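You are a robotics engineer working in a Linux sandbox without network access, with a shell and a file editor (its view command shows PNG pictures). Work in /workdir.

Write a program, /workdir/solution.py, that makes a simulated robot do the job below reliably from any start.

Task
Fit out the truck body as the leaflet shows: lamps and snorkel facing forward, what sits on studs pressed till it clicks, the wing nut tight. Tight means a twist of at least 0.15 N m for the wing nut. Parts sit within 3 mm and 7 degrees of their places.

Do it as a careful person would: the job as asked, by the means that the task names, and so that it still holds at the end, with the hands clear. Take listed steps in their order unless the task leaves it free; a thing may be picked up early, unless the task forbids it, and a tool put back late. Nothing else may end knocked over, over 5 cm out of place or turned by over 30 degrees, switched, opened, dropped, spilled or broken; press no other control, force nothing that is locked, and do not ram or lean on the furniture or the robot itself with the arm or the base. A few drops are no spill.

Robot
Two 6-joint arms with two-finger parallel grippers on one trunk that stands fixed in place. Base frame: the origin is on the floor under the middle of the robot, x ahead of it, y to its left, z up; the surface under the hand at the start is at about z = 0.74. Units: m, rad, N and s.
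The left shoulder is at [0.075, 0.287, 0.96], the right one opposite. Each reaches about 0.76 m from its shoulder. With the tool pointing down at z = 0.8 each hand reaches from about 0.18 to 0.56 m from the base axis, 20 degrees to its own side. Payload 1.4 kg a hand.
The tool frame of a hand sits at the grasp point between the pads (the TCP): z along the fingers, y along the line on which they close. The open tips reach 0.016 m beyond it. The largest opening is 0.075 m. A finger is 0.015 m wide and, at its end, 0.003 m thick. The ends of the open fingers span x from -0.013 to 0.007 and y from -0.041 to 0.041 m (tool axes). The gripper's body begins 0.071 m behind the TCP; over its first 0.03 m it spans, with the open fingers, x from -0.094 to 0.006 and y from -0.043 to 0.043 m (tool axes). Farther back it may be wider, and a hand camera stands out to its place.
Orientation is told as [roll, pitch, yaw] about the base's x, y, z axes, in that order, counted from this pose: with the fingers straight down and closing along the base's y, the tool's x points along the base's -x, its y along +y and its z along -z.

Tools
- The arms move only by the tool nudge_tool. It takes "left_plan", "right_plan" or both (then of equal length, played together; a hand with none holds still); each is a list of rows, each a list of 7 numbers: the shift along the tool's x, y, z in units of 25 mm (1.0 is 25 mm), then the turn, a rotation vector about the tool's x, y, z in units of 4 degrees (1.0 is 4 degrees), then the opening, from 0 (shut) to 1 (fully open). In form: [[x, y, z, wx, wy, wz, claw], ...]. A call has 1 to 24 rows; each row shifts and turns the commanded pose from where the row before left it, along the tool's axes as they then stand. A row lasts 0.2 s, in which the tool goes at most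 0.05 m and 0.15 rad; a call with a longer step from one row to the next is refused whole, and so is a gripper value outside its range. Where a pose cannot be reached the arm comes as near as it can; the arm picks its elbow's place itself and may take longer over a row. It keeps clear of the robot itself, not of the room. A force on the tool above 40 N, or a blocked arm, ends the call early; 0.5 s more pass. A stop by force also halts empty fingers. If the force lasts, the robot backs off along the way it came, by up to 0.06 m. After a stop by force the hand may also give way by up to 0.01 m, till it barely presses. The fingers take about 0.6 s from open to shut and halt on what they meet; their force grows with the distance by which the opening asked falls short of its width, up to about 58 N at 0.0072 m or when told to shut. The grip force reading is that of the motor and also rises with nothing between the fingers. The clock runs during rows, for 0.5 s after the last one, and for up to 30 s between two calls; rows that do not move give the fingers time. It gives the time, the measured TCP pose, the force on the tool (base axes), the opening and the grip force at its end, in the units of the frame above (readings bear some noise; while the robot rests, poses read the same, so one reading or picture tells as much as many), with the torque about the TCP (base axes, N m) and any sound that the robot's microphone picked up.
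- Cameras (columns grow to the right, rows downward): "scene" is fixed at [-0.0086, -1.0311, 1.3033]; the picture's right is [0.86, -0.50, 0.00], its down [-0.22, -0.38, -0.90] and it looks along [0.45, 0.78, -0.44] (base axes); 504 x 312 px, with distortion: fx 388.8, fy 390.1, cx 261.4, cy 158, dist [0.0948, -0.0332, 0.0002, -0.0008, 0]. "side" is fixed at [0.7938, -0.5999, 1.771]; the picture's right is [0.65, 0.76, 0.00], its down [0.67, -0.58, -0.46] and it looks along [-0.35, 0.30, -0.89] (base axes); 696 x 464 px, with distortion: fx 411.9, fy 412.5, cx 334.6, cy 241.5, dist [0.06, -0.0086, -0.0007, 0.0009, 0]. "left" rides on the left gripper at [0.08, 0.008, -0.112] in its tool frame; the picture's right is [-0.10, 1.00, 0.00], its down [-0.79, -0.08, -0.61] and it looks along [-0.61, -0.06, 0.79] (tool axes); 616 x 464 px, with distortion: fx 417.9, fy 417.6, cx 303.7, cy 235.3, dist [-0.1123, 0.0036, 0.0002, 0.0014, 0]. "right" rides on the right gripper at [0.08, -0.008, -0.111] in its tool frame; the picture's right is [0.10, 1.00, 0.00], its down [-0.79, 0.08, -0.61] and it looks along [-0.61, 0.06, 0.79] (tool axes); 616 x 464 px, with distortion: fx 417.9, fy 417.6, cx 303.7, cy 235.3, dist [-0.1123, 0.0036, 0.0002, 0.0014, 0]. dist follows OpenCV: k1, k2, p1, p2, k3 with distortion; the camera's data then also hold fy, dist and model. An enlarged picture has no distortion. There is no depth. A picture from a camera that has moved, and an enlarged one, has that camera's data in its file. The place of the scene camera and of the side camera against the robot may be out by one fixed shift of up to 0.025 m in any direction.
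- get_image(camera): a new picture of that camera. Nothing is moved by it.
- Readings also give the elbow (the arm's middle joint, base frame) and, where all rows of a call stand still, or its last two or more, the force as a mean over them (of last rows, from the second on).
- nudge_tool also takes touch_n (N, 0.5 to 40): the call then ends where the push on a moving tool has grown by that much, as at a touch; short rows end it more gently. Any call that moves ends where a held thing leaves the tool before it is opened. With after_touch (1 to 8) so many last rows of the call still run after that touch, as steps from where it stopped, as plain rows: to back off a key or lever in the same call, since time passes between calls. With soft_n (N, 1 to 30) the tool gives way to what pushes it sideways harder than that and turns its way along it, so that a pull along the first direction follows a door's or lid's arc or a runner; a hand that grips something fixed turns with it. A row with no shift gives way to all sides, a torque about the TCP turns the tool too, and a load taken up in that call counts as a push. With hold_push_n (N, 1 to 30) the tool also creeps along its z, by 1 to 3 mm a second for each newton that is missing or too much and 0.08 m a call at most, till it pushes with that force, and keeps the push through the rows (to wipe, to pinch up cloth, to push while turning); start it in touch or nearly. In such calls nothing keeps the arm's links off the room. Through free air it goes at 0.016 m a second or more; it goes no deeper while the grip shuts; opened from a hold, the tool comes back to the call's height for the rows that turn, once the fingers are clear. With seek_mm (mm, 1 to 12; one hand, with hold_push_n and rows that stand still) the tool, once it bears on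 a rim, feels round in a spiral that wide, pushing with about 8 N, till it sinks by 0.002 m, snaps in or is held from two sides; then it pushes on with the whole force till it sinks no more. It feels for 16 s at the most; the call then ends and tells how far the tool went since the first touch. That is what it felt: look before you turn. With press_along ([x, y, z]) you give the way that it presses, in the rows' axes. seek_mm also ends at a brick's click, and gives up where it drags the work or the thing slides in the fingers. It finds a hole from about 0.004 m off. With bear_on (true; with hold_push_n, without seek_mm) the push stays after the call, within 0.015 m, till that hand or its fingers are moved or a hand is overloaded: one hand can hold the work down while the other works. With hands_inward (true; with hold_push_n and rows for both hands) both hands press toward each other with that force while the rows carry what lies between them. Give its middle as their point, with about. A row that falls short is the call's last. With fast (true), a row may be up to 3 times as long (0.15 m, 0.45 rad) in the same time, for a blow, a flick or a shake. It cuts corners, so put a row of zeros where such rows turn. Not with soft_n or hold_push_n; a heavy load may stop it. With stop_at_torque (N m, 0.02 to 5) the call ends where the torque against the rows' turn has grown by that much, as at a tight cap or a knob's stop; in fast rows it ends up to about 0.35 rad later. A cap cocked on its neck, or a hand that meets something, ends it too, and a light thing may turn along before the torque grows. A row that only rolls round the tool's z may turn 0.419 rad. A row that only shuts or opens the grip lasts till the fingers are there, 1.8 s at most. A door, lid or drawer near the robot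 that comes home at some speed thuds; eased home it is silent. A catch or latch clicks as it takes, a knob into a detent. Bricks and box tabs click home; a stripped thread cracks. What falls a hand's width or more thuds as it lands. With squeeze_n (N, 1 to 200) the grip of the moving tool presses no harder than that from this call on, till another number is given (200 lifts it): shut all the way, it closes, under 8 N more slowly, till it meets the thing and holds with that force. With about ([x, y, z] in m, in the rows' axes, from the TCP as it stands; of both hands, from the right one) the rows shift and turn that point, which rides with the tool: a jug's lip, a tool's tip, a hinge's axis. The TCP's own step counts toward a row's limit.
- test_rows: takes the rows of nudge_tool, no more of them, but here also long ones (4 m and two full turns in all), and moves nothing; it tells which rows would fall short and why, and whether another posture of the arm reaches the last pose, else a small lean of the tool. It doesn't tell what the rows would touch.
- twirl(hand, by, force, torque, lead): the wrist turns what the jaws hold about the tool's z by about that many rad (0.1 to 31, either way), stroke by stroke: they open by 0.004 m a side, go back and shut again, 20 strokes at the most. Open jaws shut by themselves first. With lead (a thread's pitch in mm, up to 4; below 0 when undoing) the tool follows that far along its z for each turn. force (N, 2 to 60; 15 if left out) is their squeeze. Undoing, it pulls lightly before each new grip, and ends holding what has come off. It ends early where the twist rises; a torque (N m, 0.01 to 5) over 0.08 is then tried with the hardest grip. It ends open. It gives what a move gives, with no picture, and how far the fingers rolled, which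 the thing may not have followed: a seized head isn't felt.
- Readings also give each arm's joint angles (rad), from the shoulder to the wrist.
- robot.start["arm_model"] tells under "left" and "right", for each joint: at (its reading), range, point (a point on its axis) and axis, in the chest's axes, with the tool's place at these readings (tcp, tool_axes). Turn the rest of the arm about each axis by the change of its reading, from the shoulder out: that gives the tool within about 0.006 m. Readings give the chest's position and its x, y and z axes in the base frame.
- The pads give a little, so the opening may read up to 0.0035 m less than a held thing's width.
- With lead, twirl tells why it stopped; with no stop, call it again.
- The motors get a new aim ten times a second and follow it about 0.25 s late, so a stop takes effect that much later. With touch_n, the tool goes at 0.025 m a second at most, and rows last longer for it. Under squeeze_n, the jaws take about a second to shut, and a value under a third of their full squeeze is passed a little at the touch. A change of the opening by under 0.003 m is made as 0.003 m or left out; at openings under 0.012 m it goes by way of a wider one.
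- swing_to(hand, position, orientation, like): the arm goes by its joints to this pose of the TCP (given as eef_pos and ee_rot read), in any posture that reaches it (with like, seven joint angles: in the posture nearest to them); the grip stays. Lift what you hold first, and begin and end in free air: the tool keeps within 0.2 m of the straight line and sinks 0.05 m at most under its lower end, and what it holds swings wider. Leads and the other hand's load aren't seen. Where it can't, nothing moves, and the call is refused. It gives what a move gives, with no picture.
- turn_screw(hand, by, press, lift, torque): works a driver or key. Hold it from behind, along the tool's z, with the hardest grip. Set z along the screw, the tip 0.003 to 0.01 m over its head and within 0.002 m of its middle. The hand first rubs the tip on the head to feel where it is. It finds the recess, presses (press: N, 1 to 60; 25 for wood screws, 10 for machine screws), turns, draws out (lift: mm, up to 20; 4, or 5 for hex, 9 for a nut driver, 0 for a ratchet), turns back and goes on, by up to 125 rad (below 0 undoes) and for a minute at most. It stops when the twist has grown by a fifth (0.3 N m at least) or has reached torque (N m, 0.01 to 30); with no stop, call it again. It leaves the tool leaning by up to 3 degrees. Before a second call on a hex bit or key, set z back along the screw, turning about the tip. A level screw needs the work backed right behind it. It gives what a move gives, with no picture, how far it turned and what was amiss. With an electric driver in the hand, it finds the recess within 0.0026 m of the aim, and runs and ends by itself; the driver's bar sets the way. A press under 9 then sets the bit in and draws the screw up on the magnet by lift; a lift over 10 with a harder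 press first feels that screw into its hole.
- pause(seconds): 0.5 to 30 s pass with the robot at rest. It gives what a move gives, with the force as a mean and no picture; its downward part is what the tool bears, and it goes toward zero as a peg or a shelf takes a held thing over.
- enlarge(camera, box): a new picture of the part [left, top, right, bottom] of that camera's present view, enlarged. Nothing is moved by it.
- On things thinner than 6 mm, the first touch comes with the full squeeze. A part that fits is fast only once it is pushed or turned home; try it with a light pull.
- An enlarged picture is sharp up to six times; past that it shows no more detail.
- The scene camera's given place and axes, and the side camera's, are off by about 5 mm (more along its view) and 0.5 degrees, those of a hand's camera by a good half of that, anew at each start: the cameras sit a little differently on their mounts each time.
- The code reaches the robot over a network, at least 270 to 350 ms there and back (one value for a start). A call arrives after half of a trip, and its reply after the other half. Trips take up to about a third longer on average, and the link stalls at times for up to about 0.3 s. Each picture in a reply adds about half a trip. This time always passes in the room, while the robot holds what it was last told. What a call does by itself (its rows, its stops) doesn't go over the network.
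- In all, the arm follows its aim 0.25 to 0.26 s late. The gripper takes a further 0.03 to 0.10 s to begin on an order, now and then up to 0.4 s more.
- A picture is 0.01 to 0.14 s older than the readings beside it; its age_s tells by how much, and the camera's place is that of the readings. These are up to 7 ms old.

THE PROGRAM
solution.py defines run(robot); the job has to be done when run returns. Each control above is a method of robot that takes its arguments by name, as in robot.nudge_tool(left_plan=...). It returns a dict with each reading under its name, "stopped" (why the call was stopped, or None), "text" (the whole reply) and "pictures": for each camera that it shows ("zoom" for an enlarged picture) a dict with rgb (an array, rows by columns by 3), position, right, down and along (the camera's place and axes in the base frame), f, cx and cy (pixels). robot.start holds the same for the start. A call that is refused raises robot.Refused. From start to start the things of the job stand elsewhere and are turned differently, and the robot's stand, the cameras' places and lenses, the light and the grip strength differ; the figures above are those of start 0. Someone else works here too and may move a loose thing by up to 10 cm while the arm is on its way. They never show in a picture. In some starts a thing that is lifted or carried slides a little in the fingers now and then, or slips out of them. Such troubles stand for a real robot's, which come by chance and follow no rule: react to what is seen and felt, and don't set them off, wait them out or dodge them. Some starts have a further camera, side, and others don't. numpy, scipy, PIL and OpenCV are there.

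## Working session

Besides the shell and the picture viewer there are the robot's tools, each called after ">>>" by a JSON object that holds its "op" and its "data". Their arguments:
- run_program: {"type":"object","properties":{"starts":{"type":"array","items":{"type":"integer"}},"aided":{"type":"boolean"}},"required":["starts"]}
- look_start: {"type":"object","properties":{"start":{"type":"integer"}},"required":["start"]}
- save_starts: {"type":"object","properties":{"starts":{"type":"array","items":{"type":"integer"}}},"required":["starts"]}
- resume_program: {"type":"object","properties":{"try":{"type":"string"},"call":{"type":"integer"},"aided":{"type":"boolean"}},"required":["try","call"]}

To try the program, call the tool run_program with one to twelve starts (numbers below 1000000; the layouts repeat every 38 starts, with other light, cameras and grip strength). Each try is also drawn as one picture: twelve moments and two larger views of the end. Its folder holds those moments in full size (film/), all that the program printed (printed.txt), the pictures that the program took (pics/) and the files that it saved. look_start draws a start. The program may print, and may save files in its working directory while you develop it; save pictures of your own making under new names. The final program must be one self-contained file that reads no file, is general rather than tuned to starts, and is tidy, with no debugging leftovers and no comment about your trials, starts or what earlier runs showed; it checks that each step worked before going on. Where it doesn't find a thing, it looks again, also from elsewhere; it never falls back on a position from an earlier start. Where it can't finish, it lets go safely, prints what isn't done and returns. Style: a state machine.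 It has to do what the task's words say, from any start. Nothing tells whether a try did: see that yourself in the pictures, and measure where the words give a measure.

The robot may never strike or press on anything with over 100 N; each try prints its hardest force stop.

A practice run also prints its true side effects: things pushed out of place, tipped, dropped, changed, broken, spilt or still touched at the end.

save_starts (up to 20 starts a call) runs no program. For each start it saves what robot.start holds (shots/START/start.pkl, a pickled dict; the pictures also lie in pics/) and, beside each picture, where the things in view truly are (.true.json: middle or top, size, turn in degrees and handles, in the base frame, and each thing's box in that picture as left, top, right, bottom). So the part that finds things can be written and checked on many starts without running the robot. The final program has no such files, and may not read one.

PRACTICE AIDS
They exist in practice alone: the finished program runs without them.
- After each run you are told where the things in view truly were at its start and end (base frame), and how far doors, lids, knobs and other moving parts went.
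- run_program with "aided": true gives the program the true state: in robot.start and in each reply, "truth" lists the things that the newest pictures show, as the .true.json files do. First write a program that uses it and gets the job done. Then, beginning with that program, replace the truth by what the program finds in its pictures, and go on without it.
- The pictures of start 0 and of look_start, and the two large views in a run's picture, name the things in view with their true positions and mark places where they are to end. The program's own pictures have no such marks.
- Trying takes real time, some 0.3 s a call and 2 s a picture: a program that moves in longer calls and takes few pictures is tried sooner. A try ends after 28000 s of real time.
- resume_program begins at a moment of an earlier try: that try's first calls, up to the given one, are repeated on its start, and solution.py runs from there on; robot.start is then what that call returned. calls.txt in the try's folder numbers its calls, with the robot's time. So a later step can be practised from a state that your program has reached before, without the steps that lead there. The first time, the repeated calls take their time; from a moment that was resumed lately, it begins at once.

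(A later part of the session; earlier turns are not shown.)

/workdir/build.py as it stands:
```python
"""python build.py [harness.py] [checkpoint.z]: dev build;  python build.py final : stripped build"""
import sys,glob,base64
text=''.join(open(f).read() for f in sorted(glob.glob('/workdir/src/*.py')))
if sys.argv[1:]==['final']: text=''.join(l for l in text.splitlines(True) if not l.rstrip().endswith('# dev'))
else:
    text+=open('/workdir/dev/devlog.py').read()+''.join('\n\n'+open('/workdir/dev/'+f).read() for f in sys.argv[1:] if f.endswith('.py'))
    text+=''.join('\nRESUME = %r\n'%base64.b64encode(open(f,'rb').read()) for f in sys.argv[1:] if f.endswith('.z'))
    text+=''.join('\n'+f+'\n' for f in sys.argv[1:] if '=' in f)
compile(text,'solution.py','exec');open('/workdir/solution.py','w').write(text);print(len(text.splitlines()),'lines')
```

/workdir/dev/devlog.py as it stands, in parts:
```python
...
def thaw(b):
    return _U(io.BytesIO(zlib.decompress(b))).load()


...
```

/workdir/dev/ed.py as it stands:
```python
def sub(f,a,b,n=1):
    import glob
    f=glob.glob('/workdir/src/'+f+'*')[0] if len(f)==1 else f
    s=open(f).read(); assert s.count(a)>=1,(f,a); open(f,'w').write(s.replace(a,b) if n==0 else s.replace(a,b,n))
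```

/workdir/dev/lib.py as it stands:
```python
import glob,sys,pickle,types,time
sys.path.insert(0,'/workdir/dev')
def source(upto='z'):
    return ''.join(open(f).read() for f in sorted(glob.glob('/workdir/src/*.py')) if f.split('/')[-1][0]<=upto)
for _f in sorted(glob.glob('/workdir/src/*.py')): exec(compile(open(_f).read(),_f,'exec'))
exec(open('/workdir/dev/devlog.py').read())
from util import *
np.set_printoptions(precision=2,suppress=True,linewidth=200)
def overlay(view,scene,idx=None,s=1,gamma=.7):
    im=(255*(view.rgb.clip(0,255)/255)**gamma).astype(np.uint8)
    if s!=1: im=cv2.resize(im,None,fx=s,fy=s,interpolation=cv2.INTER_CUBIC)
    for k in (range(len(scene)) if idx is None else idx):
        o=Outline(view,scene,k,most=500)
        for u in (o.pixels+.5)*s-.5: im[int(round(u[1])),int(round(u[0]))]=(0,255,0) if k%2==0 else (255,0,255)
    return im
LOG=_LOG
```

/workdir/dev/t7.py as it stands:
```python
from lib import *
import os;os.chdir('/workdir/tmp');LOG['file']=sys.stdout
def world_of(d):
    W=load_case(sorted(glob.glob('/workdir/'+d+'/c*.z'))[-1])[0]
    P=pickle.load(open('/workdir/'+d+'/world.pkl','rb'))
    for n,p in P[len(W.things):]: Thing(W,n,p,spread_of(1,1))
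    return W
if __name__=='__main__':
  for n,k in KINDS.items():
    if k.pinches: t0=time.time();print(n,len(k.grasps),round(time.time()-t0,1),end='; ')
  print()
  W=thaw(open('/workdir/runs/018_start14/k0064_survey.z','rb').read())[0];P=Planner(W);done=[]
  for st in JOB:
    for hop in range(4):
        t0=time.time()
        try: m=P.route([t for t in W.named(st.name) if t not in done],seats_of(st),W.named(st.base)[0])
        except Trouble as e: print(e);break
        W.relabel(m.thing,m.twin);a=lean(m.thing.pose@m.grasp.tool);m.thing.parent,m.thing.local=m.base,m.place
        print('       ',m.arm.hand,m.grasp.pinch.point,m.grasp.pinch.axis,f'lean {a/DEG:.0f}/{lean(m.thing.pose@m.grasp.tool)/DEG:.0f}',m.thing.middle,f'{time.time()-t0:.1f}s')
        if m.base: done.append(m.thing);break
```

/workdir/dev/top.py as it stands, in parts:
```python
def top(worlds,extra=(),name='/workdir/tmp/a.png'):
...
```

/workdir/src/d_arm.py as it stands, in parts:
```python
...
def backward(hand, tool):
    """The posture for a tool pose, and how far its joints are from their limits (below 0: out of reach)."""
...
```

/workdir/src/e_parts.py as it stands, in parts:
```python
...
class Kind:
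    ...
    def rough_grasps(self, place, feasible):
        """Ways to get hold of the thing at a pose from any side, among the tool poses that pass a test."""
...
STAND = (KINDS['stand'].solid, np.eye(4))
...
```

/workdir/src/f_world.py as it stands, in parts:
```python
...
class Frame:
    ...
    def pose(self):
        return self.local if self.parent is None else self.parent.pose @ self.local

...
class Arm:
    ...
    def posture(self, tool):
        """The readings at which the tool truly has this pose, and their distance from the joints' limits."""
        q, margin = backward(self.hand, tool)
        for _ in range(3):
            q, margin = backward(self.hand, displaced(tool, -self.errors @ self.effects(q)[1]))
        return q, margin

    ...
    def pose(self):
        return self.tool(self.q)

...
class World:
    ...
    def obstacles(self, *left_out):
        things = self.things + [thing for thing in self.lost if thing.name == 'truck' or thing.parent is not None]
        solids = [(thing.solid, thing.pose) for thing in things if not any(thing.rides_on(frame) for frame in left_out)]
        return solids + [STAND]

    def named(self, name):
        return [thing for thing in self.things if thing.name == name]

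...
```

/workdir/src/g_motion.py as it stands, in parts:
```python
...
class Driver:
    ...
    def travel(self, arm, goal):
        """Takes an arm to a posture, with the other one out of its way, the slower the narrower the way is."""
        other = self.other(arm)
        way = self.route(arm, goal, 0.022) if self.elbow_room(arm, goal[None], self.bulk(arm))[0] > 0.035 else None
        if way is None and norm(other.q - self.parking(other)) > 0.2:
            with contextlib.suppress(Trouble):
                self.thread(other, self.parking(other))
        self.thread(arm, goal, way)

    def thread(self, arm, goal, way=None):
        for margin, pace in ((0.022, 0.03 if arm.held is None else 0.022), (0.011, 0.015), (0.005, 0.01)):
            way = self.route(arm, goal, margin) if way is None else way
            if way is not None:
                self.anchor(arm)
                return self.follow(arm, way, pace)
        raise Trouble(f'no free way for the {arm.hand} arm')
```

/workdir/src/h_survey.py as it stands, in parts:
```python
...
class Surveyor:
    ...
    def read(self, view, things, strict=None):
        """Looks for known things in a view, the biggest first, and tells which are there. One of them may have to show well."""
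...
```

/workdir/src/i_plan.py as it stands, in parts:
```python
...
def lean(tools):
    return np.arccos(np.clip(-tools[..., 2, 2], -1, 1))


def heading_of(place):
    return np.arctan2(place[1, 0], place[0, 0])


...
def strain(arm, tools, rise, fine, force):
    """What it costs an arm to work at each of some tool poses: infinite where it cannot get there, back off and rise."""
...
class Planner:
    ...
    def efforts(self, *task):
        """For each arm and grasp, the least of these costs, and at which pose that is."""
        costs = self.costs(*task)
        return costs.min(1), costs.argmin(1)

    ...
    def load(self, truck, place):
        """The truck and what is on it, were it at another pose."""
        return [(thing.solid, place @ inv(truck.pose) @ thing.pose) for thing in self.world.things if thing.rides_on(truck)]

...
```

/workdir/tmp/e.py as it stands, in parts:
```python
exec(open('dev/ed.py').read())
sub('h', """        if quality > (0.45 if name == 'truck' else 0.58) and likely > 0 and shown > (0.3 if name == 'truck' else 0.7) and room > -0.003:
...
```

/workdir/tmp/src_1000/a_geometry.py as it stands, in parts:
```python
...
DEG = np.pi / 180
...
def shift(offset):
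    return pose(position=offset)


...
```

```bash
cd /workdir; export OMP_NUM_THREADS=1; cat tmp/t7.py; python tmp/t7.py 054_start30 2487-2530 | cut -c1-220
```

```text
exec(open('/workdir/dev/lib.py').read())
import glob
run=sys.argv[1];T=pickle.load(open(f'/workdir/runs/{run}/trace.pkl','rb'))
for a in sys.argv[2:]:
    t0,t1=map(float,a.split('-'))
    for e in T:
        if t0<=e['t']<=t1:
            h=e['hand'];q,aim,_,F,w=e[h];o='left' if h=='right' else 'right'
            print(e['t'],e['control'][:5],h,'q',q,'aim-q',((aim-q)*1e3).round(),'F',F,'tcp',forward(h,q)[:3,3].round(3).tolist(),'shy',round(shyness(forward(h,aim)[None])[0]*1e3),'other',forward(o,e[o][0])[:3,3])
    print()
2487.5 nudge left q [-0.46  0.5   1.88  0.8   1.56 -1.28] aim-q [ -3. -12.   5.  -3.  -3.  -1.] F [ 1.  -1.  -0.7] tcp [0.344, 0.115, 0.814] shy 40 other [ 0.36 -0.43  0.89]
2490.4 nudge right q [-0.39  0.2   1.94  0.74  1.52 -0.3 ] aim-q [  9.   0. -38.  24.  -1.  16.] F [-0.12  0.    0.1 ] tcp [0.364, -0.43, 0.893] shy 40 other [0.34 0.11 0.81]
2496.1 nudge left q [ 0.84 -0.15  1.62  1.17  1.57 -0.07] aim-q [ 62. -52. -13.  26.  -2.  72.] F [ 0.8 -0.2 -3.5] tcp [0.26, 0.516, 1.076] shy 40 other [ 0.36 -0.43  0.89]
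2498.4 nudge left q [ 0.9  -0.19  1.61  1.2   1.57 -0.  ] aim-q [  3. -19.  -0.   1.  -3.   3.] F [1.2 2.2 0.6] tcp [0.239, 0.524, 1.087] shy 40 other [ 0.36 -0.43  0.89]
2504.2 nudge right q [ 0.15  0.38  0.87  0.96  1.78 -0.14] aim-q [ 824.  712. -106.  161. -202.  264.] F [ 0.5 -0.2  2.7] tcp [0.555, -0.266, 1.163] shy 40 other [0.24 0.52 1.09]
2509.8 nudge right q [0.99 1.07 0.89 1.07 1.56 0.13] aim-q [ -17.   22. -125.   47.   16.  -10.] F [-1.1 -3.2  1.9] tcp [0.319, 0.108, 0.806] shy 40 other [0.24 0.52 1.09]
2511.2 nudge right q [0.99 1.07 0.89 1.07 1.56 0.13] aim-q [ -12.   23. -124.   47.   14.  -11.] F [-2.7 -3.2 -1.4] tcp [0.321, 0.107, 0.807] shy 40 other [0.24 0.52 1.09]
2515.1 nudge right q [0.99 1.08 0.89 1.   1.57 0.13] aim-q [-14.  33. -99.  63.  10.  -8.] F [1.  1.9 0.1] tcp [0.329, 0.12, 0.798] shy 40 other [0.24 0.52 1.09]
2517.6 nudge right q [0.99 1.07 0.93 0.97 1.6  0.13] aim-q [-10.   9. -63.  36.  -4.  -6.] F [5.  7.4 1.7] tcp [0.331, 0.117, 0.796] shy 40 other [0.24 0.52 1.09]
2519.2 nudge right q [0.99 1.05 0.97 0.93 1.6  0.13] aim-q [-11.  17. -70.  42.  -5.  -4.] F [6.  7.8 2.8] tcp [0.332, 0.116, 0.796] shy 40 other [0.24 0.52 1.09]
2520.9 nudge right q [0.98 1.03 1.   0.91 1.59 0.12] aim-q [ -6.   6. -51.  29.  -4.   2.] F [6.9 7.7 1.9] tcp [0.335, 0.113, 0.795] shy 40 other [0.24 0.52 1.09]
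2522.5 nudge right q [0.98 1.03 1.03 0.88 1.58 0.12] aim-q [ -5.  -3. -64.  47.   8.   2.] F [ 6.1  6.7 -0.3] tcp [0.334, 0.112, 0.788] shy 40 other [0.24 0.52 1.09]
2524.4 nudge right q [0.98 0.98 1.07 0.87 1.58 0.12] aim-q [ -8.  37. -79.  45.   6.  -0.] F [1.2 1.6 1.1] tcp [0.334, 0.113, 0.803] shy 40 other [0.24 0.52 1.09]
2525.6 nudge right q [0.98 0.98 1.11 0.86 1.58 0.13] aim-q [ -6.  -1. -62.  30.   0.   1.] F [ 5.5  6.2 -0.5] tcp [0.327, 0.106, 0.795] shy 40 other [0.24 0.52 1.09]
2528.0 nudge right q [0.98 0.9  1.15 0.9  1.58 0.13] aim-q [ -5.  18. -76.  54.   3.   0.] F [2.4 3.9 0. ] tcp [0.319, 0.098, 0.821] shy 40 other [0.24 0.52 1.09]
2529.8 nudge right q [0.98 0.9  1.15 0.9  1.58 0.13] aim-q [ -5.  18. -77.  54.   3.   0.] F [3.15 3.95 0.19] tcp [0.319, 0.098, 0.821] shy 40 other [0.24 0.52 1.09]
```

```bash
cd /workdir; cat > tmp/e1.py <<'EOF'
exec(open('dev/ed.py').read())
sub('g', '''        self.thread(arm, goal, way)

''', '''        self.thread(arm, goal, way)
        if arm.adrift:
            self.thread(arm, goal)

''')
EOF
python tmp/e1.py; python build.py; cat dev/dry.py | head -90
```

```text
3226 lines
exec(open('/workdir/dev/lib.py').read())
import os;os.chdir('/workdir/tmp');LOG['file']=open('/dev/null','w');LOG['cases']=False
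LAY=pickle.load(open('/workdir/L.pkl','rb'))
START=pickle.load(open('/workdir/shots/0/start.pkl','rb'))
def layout(i,seed=None):
    W=World(START)
    for n,p in LAY[i]: Thing(W,n,p)
    ly=W.named('leaflet')[0].middle[1];W.span=np.array([(.4,ly-.62),(.5,ly+.62)])
    if seed is not None:
        rng=np.random.default_rng(seed*100+i)
        for a in W.arms.values(): a.errors[:-6]=(rng.normal(size=len(a.DOUBTS))*a.DOUBTS)[:-6]
    return W


# ---- a dry run: the real job with ideal motion and no pictures
EV=[]
def keep(job,tag=''):
    if LOG['t']>9000: raise SystemExit
    LOG['last']=freeze(job)
def truly(t): return ''
def _move(self,arm,postures,free=True):
    P=np.array(postures);W=self.world;job=self.job
    if len(P):
        if slack(P).min()<-0.035: log('LIMIT',arm.hand,slack(P).min());EV.append('limit')
        P=P.clip(LOWEST,HIGHEST)
        balls=self.bulk(arm);n=len(hand_balls(0))
        obs=[t for t in W.things if not t.rides_on(arm)]
        for t in obs:
            own=job.move is not None and t is job.move.thing and arm.opening==0
            c=clearance(placed(arm.tool(P),balls[:n]),[(t.solid,t.pose)],0).min() if not own else 1
            c2=clearance(placed(arm.tool(P),balls[n:]),[(t.solid,t.pose)],0).min() if len(balls)>n and not getattr(self,'seating',0) else 1
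            if c<-0.0008 or c2<-0.0025: log('HIT',arm.hand,t.name,c/MM,c2/MM);EV.append('hit:'+t.name)
        if shyness(forward(arm.hand,P)).min()<-0.004: log('SHY',shyness(forward(arm.hand,P)).min()/MM);EV.append('shy')
        if self.elbow_room(arm,P,balls).min()<-0.01: log('ARMS',self.elbow_room(arm,P,balls).min()/MM);EV.append('arms')
        arm.q=arm.aim=P[-1];arm.read=forward(arm.hand,arm.q);LOG['t']+=.2*len(P)+1.5
Driver.move=_move
Driver.anchor=lambda self,arm:None
def _play(self,arm,aims,**o): return True
Driver.play=_play
def _grip(self,arm,opening,**o):
    arm.opening=min(opening,OPEN);arm.width=arm.opening if opening>0 else 0 if getattr(self,'poking',0) else self.job.move.grasp.width;LOG['t']+=1.5
Driver.grip=_grip
def jump(driver,arm,tool):
    q,m=arm.posture(tool);driver.move(arm,[q])
def _settle(self,arm,goal,rows,within,tries=8): jump(self,arm,goal);LOG['t']+=4
Driver.settle=_settle
def _look(self,camera,things,*a): LOG['t']+=1;return {t:True for t in things}
Surveyor.look=_look
Surveyor.survey=lambda self:None
Surveyor.search=lambda self:None
World.fuse=lambda *a,**k:None
def _land(self,arm,point,drop,force=0): jump(self.driver,arm,shift(-drop*Z)@arm.pose)
Handler.land=_land
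def _enter(self,arm,base,seat,attempt):
    self.hover(arm,base,seat,0);self.driver.seating=1;jump(self.driver,arm,base.pose@seat@inv(arm.held.local));self.driver.seating=0;return True
Handler.enter=_enter
def _press(self,arm,point): self.driver.clicks+=1;return True
Handler.press=_press
def _poke(self,arm,thing,tool):
    self.driver.poking=1;self.driver.grip(arm,0);self.driver.poking=0
    self.go(arm,*[shift(h*Z)@thing.pose@tool for h in (.03,.02)]);self.driver.glide(arm,thing.pose@tool);self.driver.glide(arm,shift(.025*Z)@arm.pose,free=False);self.driver.clicks+=1
Handler.poke=_poke
def _tow(self,arm,truck,goal):
    hold=inv(truck.pose)@arm.pose
    for p in slide(truck.pose,goal,.015):
        truck.local=p;jump(self.driver,arm,p@hold)
        for t in self.world.things:
            if t.parent is None and t is not truck and clearance(placed(t.pose,t.solid.balls),[(truck.solid,p)],0)<0: EV.append('bulldoze:'+t.name)
    EV.append('tow');self.back_off(arm)
Handler.tow=_tow
def _screw(self,arm,nut,start,angle):
    truck=nut.parent;self.driver.grip(arm,.043);tool=truck.pose@start
    self.go(arm,*[shift(h*Z)@tool for h in (.045,.03,.022)]);self.driver.glide(arm,tool)
    post=nut.pose[:3,3];self.driver.move(arm,arm.posture(wound(tool,post,np.linspace(0,angle,9)))[0])
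    EV.append(f'stroke{angle/DEG:.0f}/{lean(arm.pose)/DEG:.0f}');self.driver.glide(arm,shift(.03*Z)@arm.pose,free=False)
Handler.screw=_screw
_log=log
def log(*a):
    if a[0] in('TROUBLE',):
        if not any(e[0]=='{' for e in EV): open(f'/workdir/tmp/tr_{LOG["id"]}.z','wb').write(LOG['last'])
        EV.append('{'+f'{a[1]}: {a[2]}'+'}')
        if sum(e[0]=='{' for e in EV)>=int(os.environ.get('FAILS',4)): raise SystemExit
    if a[0]=='PUT': EV.append('put:'+a[1])
    if a[0]=='PLAN' and len(a)>5: LOG['worst']=max(LOG.get('worst',(0,'')),(round(min(a[5]-a[7],99),1),a[1]))
    if a[0]=='BERTH' and norm(a[1]-a[2])>0: EV.append(f'{a[1]}->{a[2]}')
    if a[0]=='PLAN rescue': EV.append('rescue:'+a[1])
    _log(*a)
_route=Driver.route
def route2(self,arm,goal,margin=.022):
    r=_route(self,arm,goal,margin)
```

```bash
cd /workdir; export OMP_NUM_THREADS=1; (FAILS=6 python dev/dry.py 3 0-18 > tmp/dryA.txt 2>&1 &) ; (FAILS=6 python dev/dry.py 3 19-37 > tmp/dryB.txt 2>&1 &) ; sleep 560; cat tmp/dryA.txt tmp/dryB.txt | cut -c1-420
```

```text
0 OK  17 57s t2050 puts 12  winch 99 [ 0.56 -0.13]->[ 0.44 -0.2 ] tow*3 rescue:winch [ 0.44 -0.2 ]->[ 0.44 -0.24] stroke180/6
1 BAD 17 46s t2091 puts 14 P pallet 99 [ 0.47 -0.15]->[ 0.38 -0.2 ] tow*2 rescue:cooler stroke180/6 {tidy: no way to move the pallet was found}*6
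2 OK  17 61s t2258 puts 17  fuel can 99 [ 0.41 -0.04]->[0.42 0.16] rescue:fuel can tow*2 rescue:board stroke180/6 hit:truck hit:rack hit:lamp*2 hit:board
3 OK  17 43s t2082 puts 14 P bull bar 4.7 [ 0.52 -0.15]->[ 0.38 -0.12] lax11 tow*2 stroke180/6
4 OK  17 56s t2417 puts 19 P bull bar 5.1 [ 0.57 -0.15]->[ 0.38 -0.16] tow*2 stroke180/6
5 OK  17 78s t3252 puts 31 P lamp 99 [ 0.51 -0.02]->[ 0.38 -0.08] rescue:lamp tow*2 stroke150/0
6 BAD 15 83s t2537 puts 23 P tyre 99 [0.58 0.07]->[0.38 0.12] tow {choose: no hold on the tyre was found}*6
7 OK  17 48s t2215 puts 15 P lamp 5.8 [ 0.56 -0.01]->[0.38 0.08] lax5 tow*2 stroke180/6
8 OK  17 51s t2159 puts 15  nut 99 [0.52 0.01]->[0.44 0.12] tow*2 rescue:board rescue:nut stroke180/6
19 BAD 17 78s t2660 puts 20  winch 99 [ 0.41 -0.05]->[0.4  0.08] rescue:board rescue:case tow*3 {choose: no way to move the board was found} [0.4  0.08]->[ 0.4  -0.24] rescue:snorkel rescue:winch rescue:extinguisher stroke180/6
20 BAD 17 61s t2779 puts 23 P board 99 [ 0.64 -0.12]->[ 0.4 -0.2] tow*2 {choose: no way to move the board was found}*3 stroke165/0
21 OK  17 53s t2729 puts 22 P lamp 5.8 [ 0.62 -0.02]->[ 0.38 -0.2 ] tow*2 stroke165/0
22 OK  17 78s t3068 puts 27 P water can 99 [ 0.53 -0.14]->[ 0.38 -0.16] rescue:snorkel tow*3 [ 0.38 -0.16]->[0.38 0.12] rescue:water can stroke180/6
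23 BAD 17 71s t2600 puts 21 P lamp 99 [ 0.52 -0.1 ]->[0.38 0.08] tow*3 rescue:lamp {choose: no way to move the board was found}*3 [0.38 0.08]->[0.38 0.  ] hit:lamp rescue:fuel can stroke180/6
24 OK  17 60s t2589 puts 21 P lamp 3.5 [ 0.54 -0.21]->[ 0.38 -0.24] tow*2 hit:truck*3 stroke165/0
25 OK  17 57s t2640 puts 20 P tyre 99 [ 0.62 -0.13]->[ 0.38 -0.2 ] tow*2 rescue:tyre stroke180/6
26 OK  17 70s t2612 puts 20  board 99 [ 0.42 -0.17]->[0.42 0.12] rescue:board hit:bull bar tow*2 [0.42 0.12]->[ 0.42 -0.2 ] stroke180/6
```

```bash
cd /workdir; sed -n 90,130p dev/dry.py; for k in 2 23 24 26; do echo "== $k"; grep -n -B3 "HIT" tmp/dry$k.log 2>/dev/null | cut -c1-170 | tail -12; done; ls tmp | grep -E "dry|\.log" | head
```

```text
    r=_route(self,arm,goal,margin)
    if margin<.02 and r is not None: EV.append(f'lax{margin*1000:.0f}')
    if r is None and margin<.006:
        LOG['nr']=LOG.get('nr',0)+1
        open(f'/workdir/tmp/nr_{LOG["id"]}_{LOG["nr"]}.z','wb').write(freeze((self.world,arm.hand,goal)))
    return r
Driver.route=route2
def dry(i,seed):
    LOG['id']=f'{i}_{seed}';LOG['nr']=0
    EV.clear();LOG['t']=0;LOG['worst']=(0,'');LOG['file']=open(f'/workdir/tmp/dry{i}_{seed}.txt','w',buffering=1);t0=time.time()
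    job=Job(types.SimpleNamespace(start={}),layout(i,seed));job.driver.robot=None;job.driver.job=job;job.driver.reply={'left_finger_force':0,'right_finger_force':0}
    try:
        with contextlib.redirect_stdout(None): job.run(job.survey)
    except SystemExit: pass
    ev=[f'{k}{"*"+str(n) if n>1 else ""}' for k,n in collections.Counter(e for e in EV if not e.startswith('put:')).items()]
    print(i,'OK ' if len(job.fitted)==17 and not sum(job.failures.values()) else 'BAD',len(job.fitted),f'{time.time()-t0:.0f}s t{LOG["t"]:.0f} puts',sum(e.startswith('put:') for e in EV),'P'*('put:pallet' in EV),LOG['worst'][1],LOG['worst'][0],' '.join(ev),flush=True)
    return job
if __name__=='__main__':
    for a in sys.argv[2:]:
        for i in range(int(a.split('-')[0]),int(a.split('-')[-1])+1): dry(i,int(sys.argv[1]))
== 2
== 23
== 24
== 26
dry0_0.txt
dry0_1.txt
dry0_3.txt
dry10_1.txt
dry11_1.txt
dry12_1.txt
dry19_1.txt
dry19_3.txt
dry1_0.txt
dry1_1.txt
```

```bash
cd /workdir; for k in 2 23 24 26; do echo "== $k"; grep -v "^ *[0-9.]* *  " tmp/dry${k}_3.txt | grep -n -B3 "HIT" | cut -c1-170 | tail -12; done; echo; grep -E "PLAN|TROUBLE|PUT|BERTH" tmp/dry1_3.txt | tail -9 | cut -c1-150;  grep -E "BERTH|tyre" tmp/dry6_3.txt | cut -c1-190 | head -8; grep -E "BERTH|board" tmp/dry20_3.txt | cut -c1-170 | head -22
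```

```text
== 2
138-2166.4 SCREW 0.64 left lean 6.00 stroke 180.00
139-2180.6 PLAN tow [4.66 4.56 4.66 4.92 5.29 5.19 2.19]
140-2180.6 TAKE truck left (-125, -92.4, 80) [0 1 0] lean 22.50 q [0.04 0.17 2.29 0.76 1.99 1.55]
141:2249.6 HIT right truck -10.73 1000.00
142:2249.6 HIT right rack -1.54 1000.00
143:2249.6 HIT right lamp -3.91 1000.00
144:2249.6 HIT right lamp -3.95 1000.00
145:2249.6 HIT right board -1.15 1000.00
== 23
108-1795.1 LEFT snorkel True True [0.00 -0.00 0.00 -0.00 -0.00 -0.00] 
109-1795.1 PLAN winch direct 3.50 best 2.83 further 1.63 take 0.05 final 0.04 211
110-1795.1 TAKE winch right (0, 0, 18) [0 1 0] lean 33.00 q [-0.18 0.54 2.12 0.22 2.14 1.05]
111:1796.6 HIT right lamp -1.44 1000.00
== 24
31- 751.4 LEFT rack True True [0.00 0.00 0.00 0.00 0.00 -0.00] 
32- 751.4 PLAN lamp direct 3.51 best 3.51 further 0.00 take 0.04 final 0.11 211
33- 751.4 TAKE lamp right (2.5, 0, 18.6) [0 0.97 0.26] lean 45.00 q [-0.30 1.09 1.13 1.05 2.36 1.81]
34: 763.7 HIT right truck -2.96 1000.00
35: 767.2 HIT right truck -2.96 1000.00
36: 772.9 HIT right truck -2.85 1000.00
== 26
8- 246.8 PLAN rescue board 2.71 7.62
9- 246.8 TAKE board right [1.48 0.23 6.41] [0.29 -0.94 0.21] lean 49.12 q [0.84 0.56 2.27 -0.14 0.82 -0.72]
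10- 285.7 PUT board [0.42 -0.56 0.74] lean 49.12
11: 315.9 HIT right bull bar -1.06 1000.00

2090.5 PLAN pallet direct inf best inf further 0.00 take 0.03 final inf 1
2090.5 TROUBLE tidy no way to move the pallet was found
2090.5 PLAN pallet direct inf best inf further 0.00 take 0.03 final inf 1
2090.5 TROUBLE tidy no way to move the pallet was found
2090.5 PLAN pallet direct inf best inf further 0.00 take 0.03 final inf 1
2090.5 TROUBLE tidy no way to move the pallet was found
2090.5 PLAN pallet direct inf best inf further 0.00 take 0.03 final inf 1
2090.5 TROUBLE tidy no way to move the pallet was found
2090.5 PLAN pallet direct inf best inf further 0.00 take 0.03 final inf 1
   0.0 BERTH [0.58 0.07] [0.38 0.12] ['board', 'board', 'pallet', 'case', 'fuel can', 'winch', 'lamp', 'lamp', 'lamp']
 663.6 BERTH [0.38 0.12] [0.38 0.12] []
2536.5 PLAN tyre direct inf best inf further 0.00 take inf final 0.06 81
2536.5 TROUBLE choose no hold on the tyre was found
2536.5 BERTH [0.38 0.12] [0.38 0.12] []
2536.5 PLAN tyre direct inf best inf further 0.00 take inf final 0.06 88
2536.5 TROUBLE choose no hold on the tyre was found
2536.5 BERTH [0.38 0.12] [0.38 0.12] []
   0.0 BERTH [0.64 -0.12] [0.40 -0.20] ['board', 'board', 'pallet', 'snorkel', 'winch', 'nut', 'lamp', 'lamp']
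   0.0 PLAN board direct inf best 3.42 further 2.44 take 0.07 final 0.04 211
   0.0 TAKE board right (0, 0, 5) [0 1 0] lean 0.00 q [0.77 0.81 1.54 0.77 1.58 -0.79]
  41.2 PUT board [0.42 -0.57 0.74] lean 0.00
  72.5 PLAN board direct inf best 6.60 further 5.26 take 0.10 final 0.04 211
  72.5 TAKE board left (0, 0, 5) [0 1 0] lean 7.50 q [-0.80 1.12 0.88 1.01 1.62 0.78]
 109.8 PUT board [0.47 0.37 0.74] lean 7.50
 604.1 BERTH [0.40 -0.20] [0.40 -0.20] []
1306.7 PLAN board direct 1.31 best 1.31 further 0.00 take 0.51 final 0.49 1
1306.7 TAKE board right (0, 0, 5) [0 1 0] lean 0.00 q [-0.61 0.98 1.26 0.87 1.53 -0.75]
1341.4 FIT board right lean 0.00 q [0.39 0.16 1.91 1.05 1.57 -1.09]
1359.8 ENTERED board 0
1365.0 LEFT board True True [-0.00 -0.00 -0.00 0.00 -0.00 0.00] 
1365.0 PLAN board direct inf best inf further 0.00 take 0.51 final 0.53 541
1365.0 TROUBLE choose no way to move the board was found
1367.5 BERTH [0.40 -0.20] [0.40 -0.20] []
1367.5 PLAN board direct inf best inf further 0.00 take 0.51 final 0.53 537
1367.5 TROUBLE choose no way to move the board was found
1367.5 BERTH [0.40 -0.20] [0.40 -0.20] []
1367.5 PLAN board direct inf best inf further 0.00 take 0.51 final 0.53 527
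1367.5 TROUBLE choose no way to move the board was found
1367.5 BERTH [0.40 -0.20] [0.40 -0.20] []
```

```bash
cd /workdir; cat dev/top.py | head -40; cat tmp/dryA.txt tmp/dryB.txt | cut -c1-330 | awk '($1>8 && $1<19) || $1>26'
```

```text
def top(worlds,extra=(),name='/workdir/tmp/a.png'):
    ims=[]
    for W in worlds:
        im=np.full((380,720,3),255,np.uint8);px=lambda p:np.int32(np.c_[(0.65-p[:,1])*500,(0.88-p[:,0])*500])
        axes,lo,hi=Planner(W).table();cv2.polylines(im,[px(carry(axes,np.array([(lo[0],lo[1],0),(hi[0],lo[1],0),(hi[0],hi[1],0),(lo[0],hi[1],0)])))],True,(200,200,200))
        for s in SHOULDERS.values(): cv2.circle(im,tuple(map(int,px(s[None])[0])),290,(220,220,255))
        for n,sol,p in [(t.name,t.solid,t.pose) for t in W.things]+[('',*STAND)]+[('',*e) for e in extra]:
            for h in sol.hulls: cv2.polylines(im,[cv2.convexHull(px(carry(p,h.corners)))],True,(90,90,90))
            cv2.putText(im,n[:5],tuple(map(int,px(carry(p,sol.middle)[None])[0])),0,.4,(0,0,255))
        ims.append(im)
    if len(ims)%2: ims.append(ims[0]*0)
    cv2.imwrite(name,np.vstack([np.hstack(ims[i:i+2]) for i in range(0,len(ims),2)]))
```

```bash
cd /workdir; ps aux | grep dry.py | head -3; wc -l tmp/dryA.txt tmp/dryB.txt
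```

```text
agent    13285  0.0  0.0   4320  2660 ?        S    11:17   0:00 grep dry.py
   9 tmp/dryA.txt
   8 tmp/dryB.txt
  17 total
```

```bash
cd /workdir; export OMP_NUM_THREADS=1; rm -f tmp/a.png; cat > tmp/t9.py <<'EOF'
exec(open('/workdir/dev/lib.py').read());exec(open('/workdir/dev/top.py').read())
Ws=[]
for k in sys.argv[1:]:
    job=thaw(open(f'/workdir/tmp/tr_{k}.z','rb').read()); Ws.append(job.world)
top(Ws,[ (t.solid,t.home) for t in Ws[0].named('pallet')][:0])
EOF
python tmp/t9.py 1_3 6_3 20_3 19_3 23_3 2>&1 | tail -3
```

```text
(no output)
```

View /workdir/tmp/a.png

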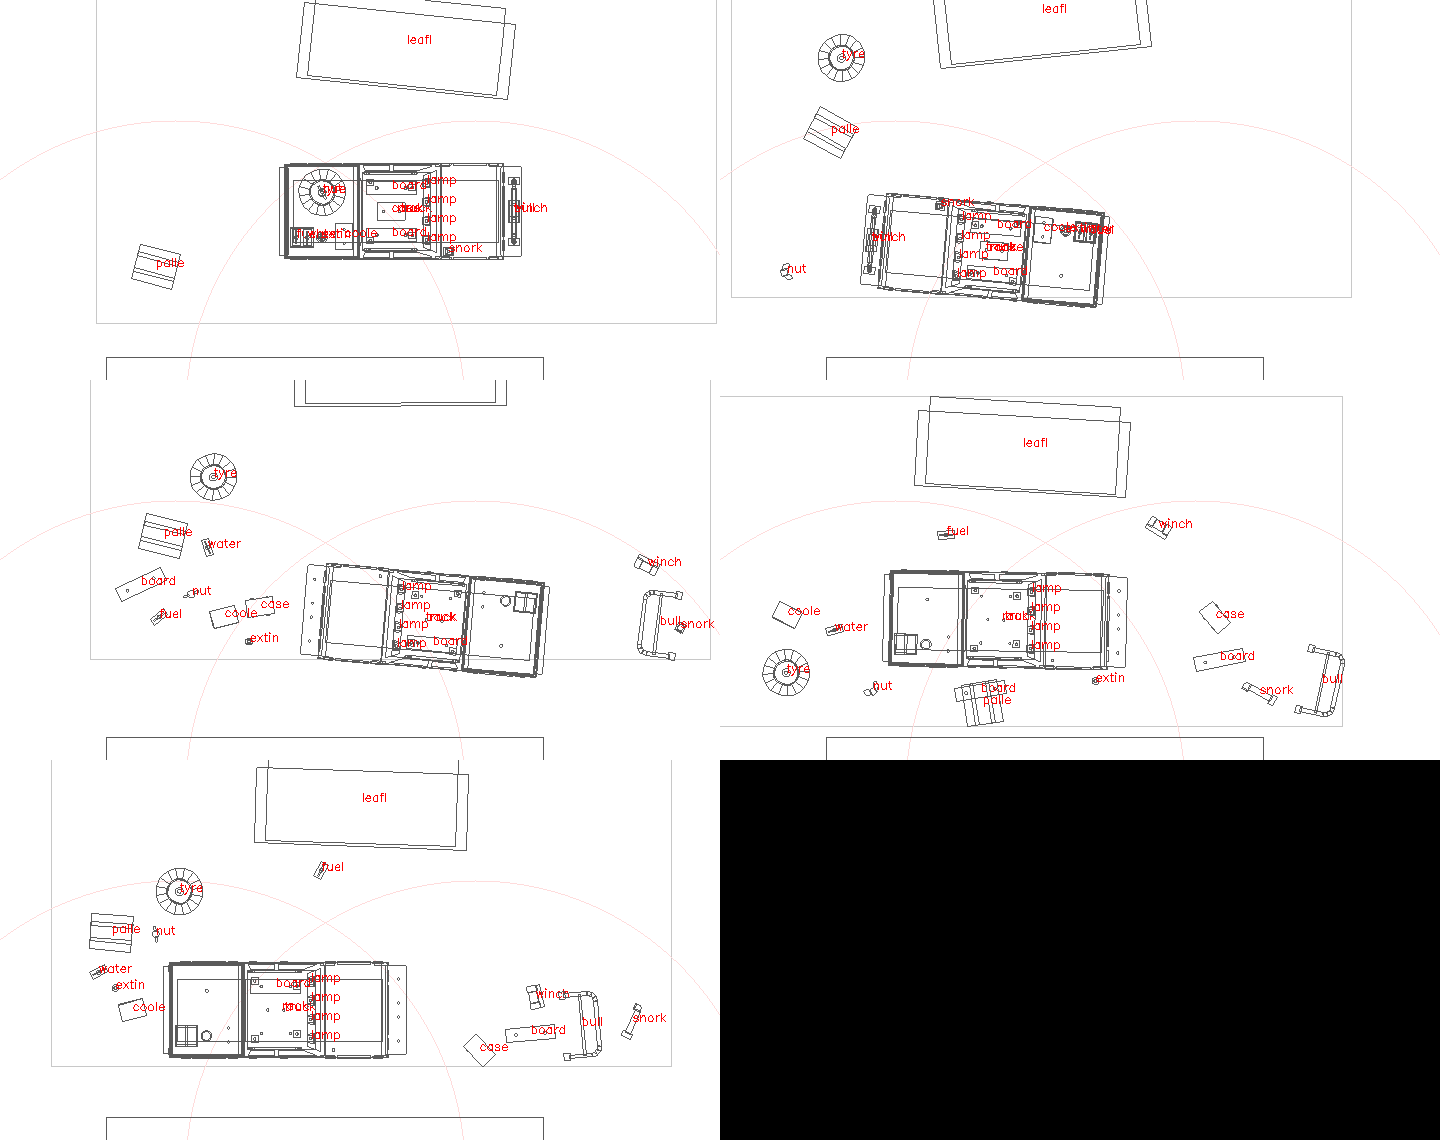

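```bash
cd /workdir; export OMP_NUM_THREADS=1; cat > tmp/t9.py <<'EOF'
exec(open('/workdir/dev/lib.py').read());exec(open('/workdir/dev/top.py').read())
LOG['file']=sys.stdout
job=thaw(open(f'/workdir/tmp/tr_6_3.z','rb').read());W=job.world;P=job.planner
t=W.named('tyre')[0];print(t.middle,t.home[:3,3])
g=t.kind.grasps;places=t.pose@t.kind.twins
tools=(places[:,None]@g.tools).reshape(-1,4,4);ok=lean(tools)<75*DEG;tools=tools[ok]
print(len(g),np.unique((lean(g.tools)/DEG).round()))
a=W.arms['left'];q,m=backward('left',tools);k=m.argsort()[::-1][:5];print(m[k],q[k],lean(tools[k])/DEG)
q,m=a.posture(tools);k=m.argsort()[::-1][:3];print(m[k],q[k],lean(tools[k])/DEG)
print(strain(a,tools,.015,False,0).min())
r=P.rough_grasps(t);print(len(r))
job=thaw(open(f'/workdir/tmp/tr_1_3.z','rb').read());W=job.world;P=job.planner
p=W.named('pallet')[0];tr=W.named('truck')[0];print(p.home[:3,3],heading_of(p.home)/DEG,tr.pose[:3,3],tr.home[:3,3])
for d in (0,-.01,.01,.02):
    goals=shift(d*X)@p.home@p.kind.twins
    print(d,P.efforts(p.kind.grasps,goals,W.obstacles(p))[0].min(1),P.efforts(p.kind.grasps,goals,[STAND])[0].min(1))
EOF
python tmp/t9.py 2>&1 | tail -30; grep -n "def tyre" -A9 src/b_shapes.py;  grep -n "def pallet" -A6 src/b_shapes.py
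```

```text
[0.76 0.41 0.76] [0.76 0.41 0.74]
28 [ 0.  8. 15. 23. 30. 38. 45.]
[-0.26 -0.26 -0.26 -0.26 -0.26] [[ 0.17  1.49  0.24  1.41  1.57 -0.29]
 [ 0.18  1.54  0.24  0.59  1.75  0.18]
 [ 0.07  1.5   0.24  0.96  1.07 -0.79]
 [ 0.1   1.49  0.24  1.06  1.17 -0.81]
 [ 0.1   1.49  0.24  1.06  1.18 -0.81]] [ 0.  45.  37.5 30.  30. ]
[-0.26 -0.26 -0.26] [[ 0.16  1.49  0.24  1.47  1.53 -0.23]
 [ 0.19  1.55  0.24  0.64  1.71  0.22]
 [ 0.07  1.51  0.24  1.    1.03 -0.74]] [ 0.  45.  37.5]
inf
1
[ 0.29 -0.06  0.74] -58.00000000000001 [ 0.46 -0.15  0.74] [ 0.47 -0.15  0.74]
0 [1.59 2.06] [0.11 0.05]
-0.01 [inf inf] [0.1  0.07]
0.01 [1.29  inf] [0.09 0.05]
0.02 [0.48  inf] [0.09 0.05]
174:def tyre():
175-    top, tread, rim, hub, web = 32.7, 46.6, 25.5, 8.0, 5
176-    return [(corners, 'black', 'outline') for corners in ring(rim, tread, (0, top), 16)] + \
177-           [(corners, 'white', 'outline') for corners in ring(23.3, rim, (web, top), 16)] + \
178-           [(disc(rim, (0, web)), 'white', 'none'), (disc(hub, (web, top)), 'white', 'outline'),
179-            (disc(3.2, (top, top + 1 / 5), sides=16), 'hub', 'outline')]
180-
181-
182-def wing_nut():
183-    wing = [(5, 1.7), (15.2, 7.8), (15.9, 12.1), (15.6, 17.1), (13.4, 18.7), (9.1, 17.7), (5, 10.9)]
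116:def pallet():
117-    width, deck = 83.7, 3.6
118-    return [(slab(71.5, width, 0, deck), 'wood', 'outline')] + [(slab(7.6, width, deck, 11.5) + (side * 16.0, 0, 0), 'wood', 'all') for side in SIDES]
119-
120-
121-def latches(spacing, reach, low, high):
122-    return [(slab(6, 1, low, high) + (way * spacing, side * (reach - 1 / 2), 0), 'steel', 'outline') for way in SIDES for side in SIDES]
```

```bash
cd /workdir; ls tmp/dry6_*; grep -h "tyre" tmp/dry6_[012].txt | cut -c1-160 | head; python - <<'EOF'
import json,glob,numpy as np
for s in range(38):
    seen={}
    for f in glob.glob(f'shots/{s}/pics/*.true.json'):
        t=json.load(open(f)); t=t['things'] if isinstance(t,dict) else t
        for e in t:
            if 'centre' in e: seen[(e['name'],tuple(e['centre']))]=1
    far=[(n,c[:2],round(min(np.hypot(c[0]-.06,c[1]-y) for y in(.3,-.3)),3)) for n,c in seen]
    far=[f for f in far if f[2]>.63]
    if far: print(s,far)
EOF
cat tmp/dryA.txt tmp/dryB.txt | cut -c1-330 | awk '($1>8 && $1<19) || $1>26'
```

```text
tmp/dry6_0.txt
tmp/dry6_1.txt
tmp/dry6_3.txt
1999.5 PLAN tyre direct inf best inf further 0.00 take inf final 0.09 1
1999.5 PLAN rescue tyre 3.27 4.00
1999.5 TAKE tyre left [-1.63 0.32 26.88] [-0.19 -0.98 0] lean 56.00 q [0.11 1.42 0.60 0.13 1.42 -0.03]
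2031.7 PUT tyre [0.44 0.47 0.74] lean 56.00
2059.5 PLAN tyre direct 0.30 best 0.30 further 0.00 take 0.06 final 0.09 1
2059.5 TAKE tyre left (0, 0, 28) [0 1 0] lean 0.00 q [0.31 0.75 1.63 0.75 1.54 1.53]
2091.7 FIT tyre left lean 0.00 q [-1.06 0.80 1.26 1.07 1.54 1.70]
2112.8 ENTERED tyre 0
2118.0 LEFT tyre True False [0.00 -0.00 0.00 -0.00 -0.00 -0.00] 
3 [('roof rack', (0.638, -0.564), np.float64(0.635))]
4 [('spare tyre', (0.688, 0.203), np.float64(0.635)), ('roof rack', (0.679, -0.53), np.float64(0.66)), ('spot lamp', (0.72, -0.352), np.float64(0.662))]
6 [('spare tyre', (0.764, 0.407), np.float64(0.712))]
10 [('spare tyre', (0.713, 0.291), np.float64(0.653)), ('roof rack', (0.681, -0.602), np.float64(0.691)), ('snorkel', (0.766, -0.389), np.float64(0.712))]
14 [('fuel can', (0.628, 0.021), np.float64(0.633))]
18 [('spare tyre', (0.772, 0.286), np.float64(0.712)), ('spot lamp', (0.7, -0.391), np.float64(0.646))]
20 [('spare tyre', (0.686, 0.223), np.float64(0.631))]
23 [('fuel can', (0.659, 0.008), np.float64(0.666)), ('spot lamp', (0.658, -0.049), np.float64(0.649))]
25 [('spare tyre', (0.736, 0.194), np.float64(0.684)), ('roof rack', (0.677, -0.505), np.float64(0.65))]
26 [('roof rack', (0.682, -0.46), np.float64(0.642))]
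28 [('spare tyre', (0.741, 0.263), np.float64(0.682))]
29 [('water can', (0.667, 0.09), np.float64(0.642)), ('roof rack', (0.651, -0.609), np.float64(0.667))]
33 [('roof rack', (0.663, -0.508), np.float64(0.638))]
34 [('truck body', (0.67, 0.041), np.float64(0.663)), ('roof rack', (0.767, -0.324), np.float64(0.707))]
37 [('roof rack', (0.742, -0.429), np.float64(0.694)), ('spot lamp', (0.686, -0.005), np.float64(0.692))]
9 OK  17 68s t2202 puts 15  nut 99 [ 0.49 -0.04]->[0.44 0.12] tow*2 rescue:board rescue:nut stroke180/6
27 OK  17 77s t3268 puts 31 P lamp 5.3 [ 0.54 -0.2 ]->[ 0.38 -0.24] tow*2 stroke165/0
```

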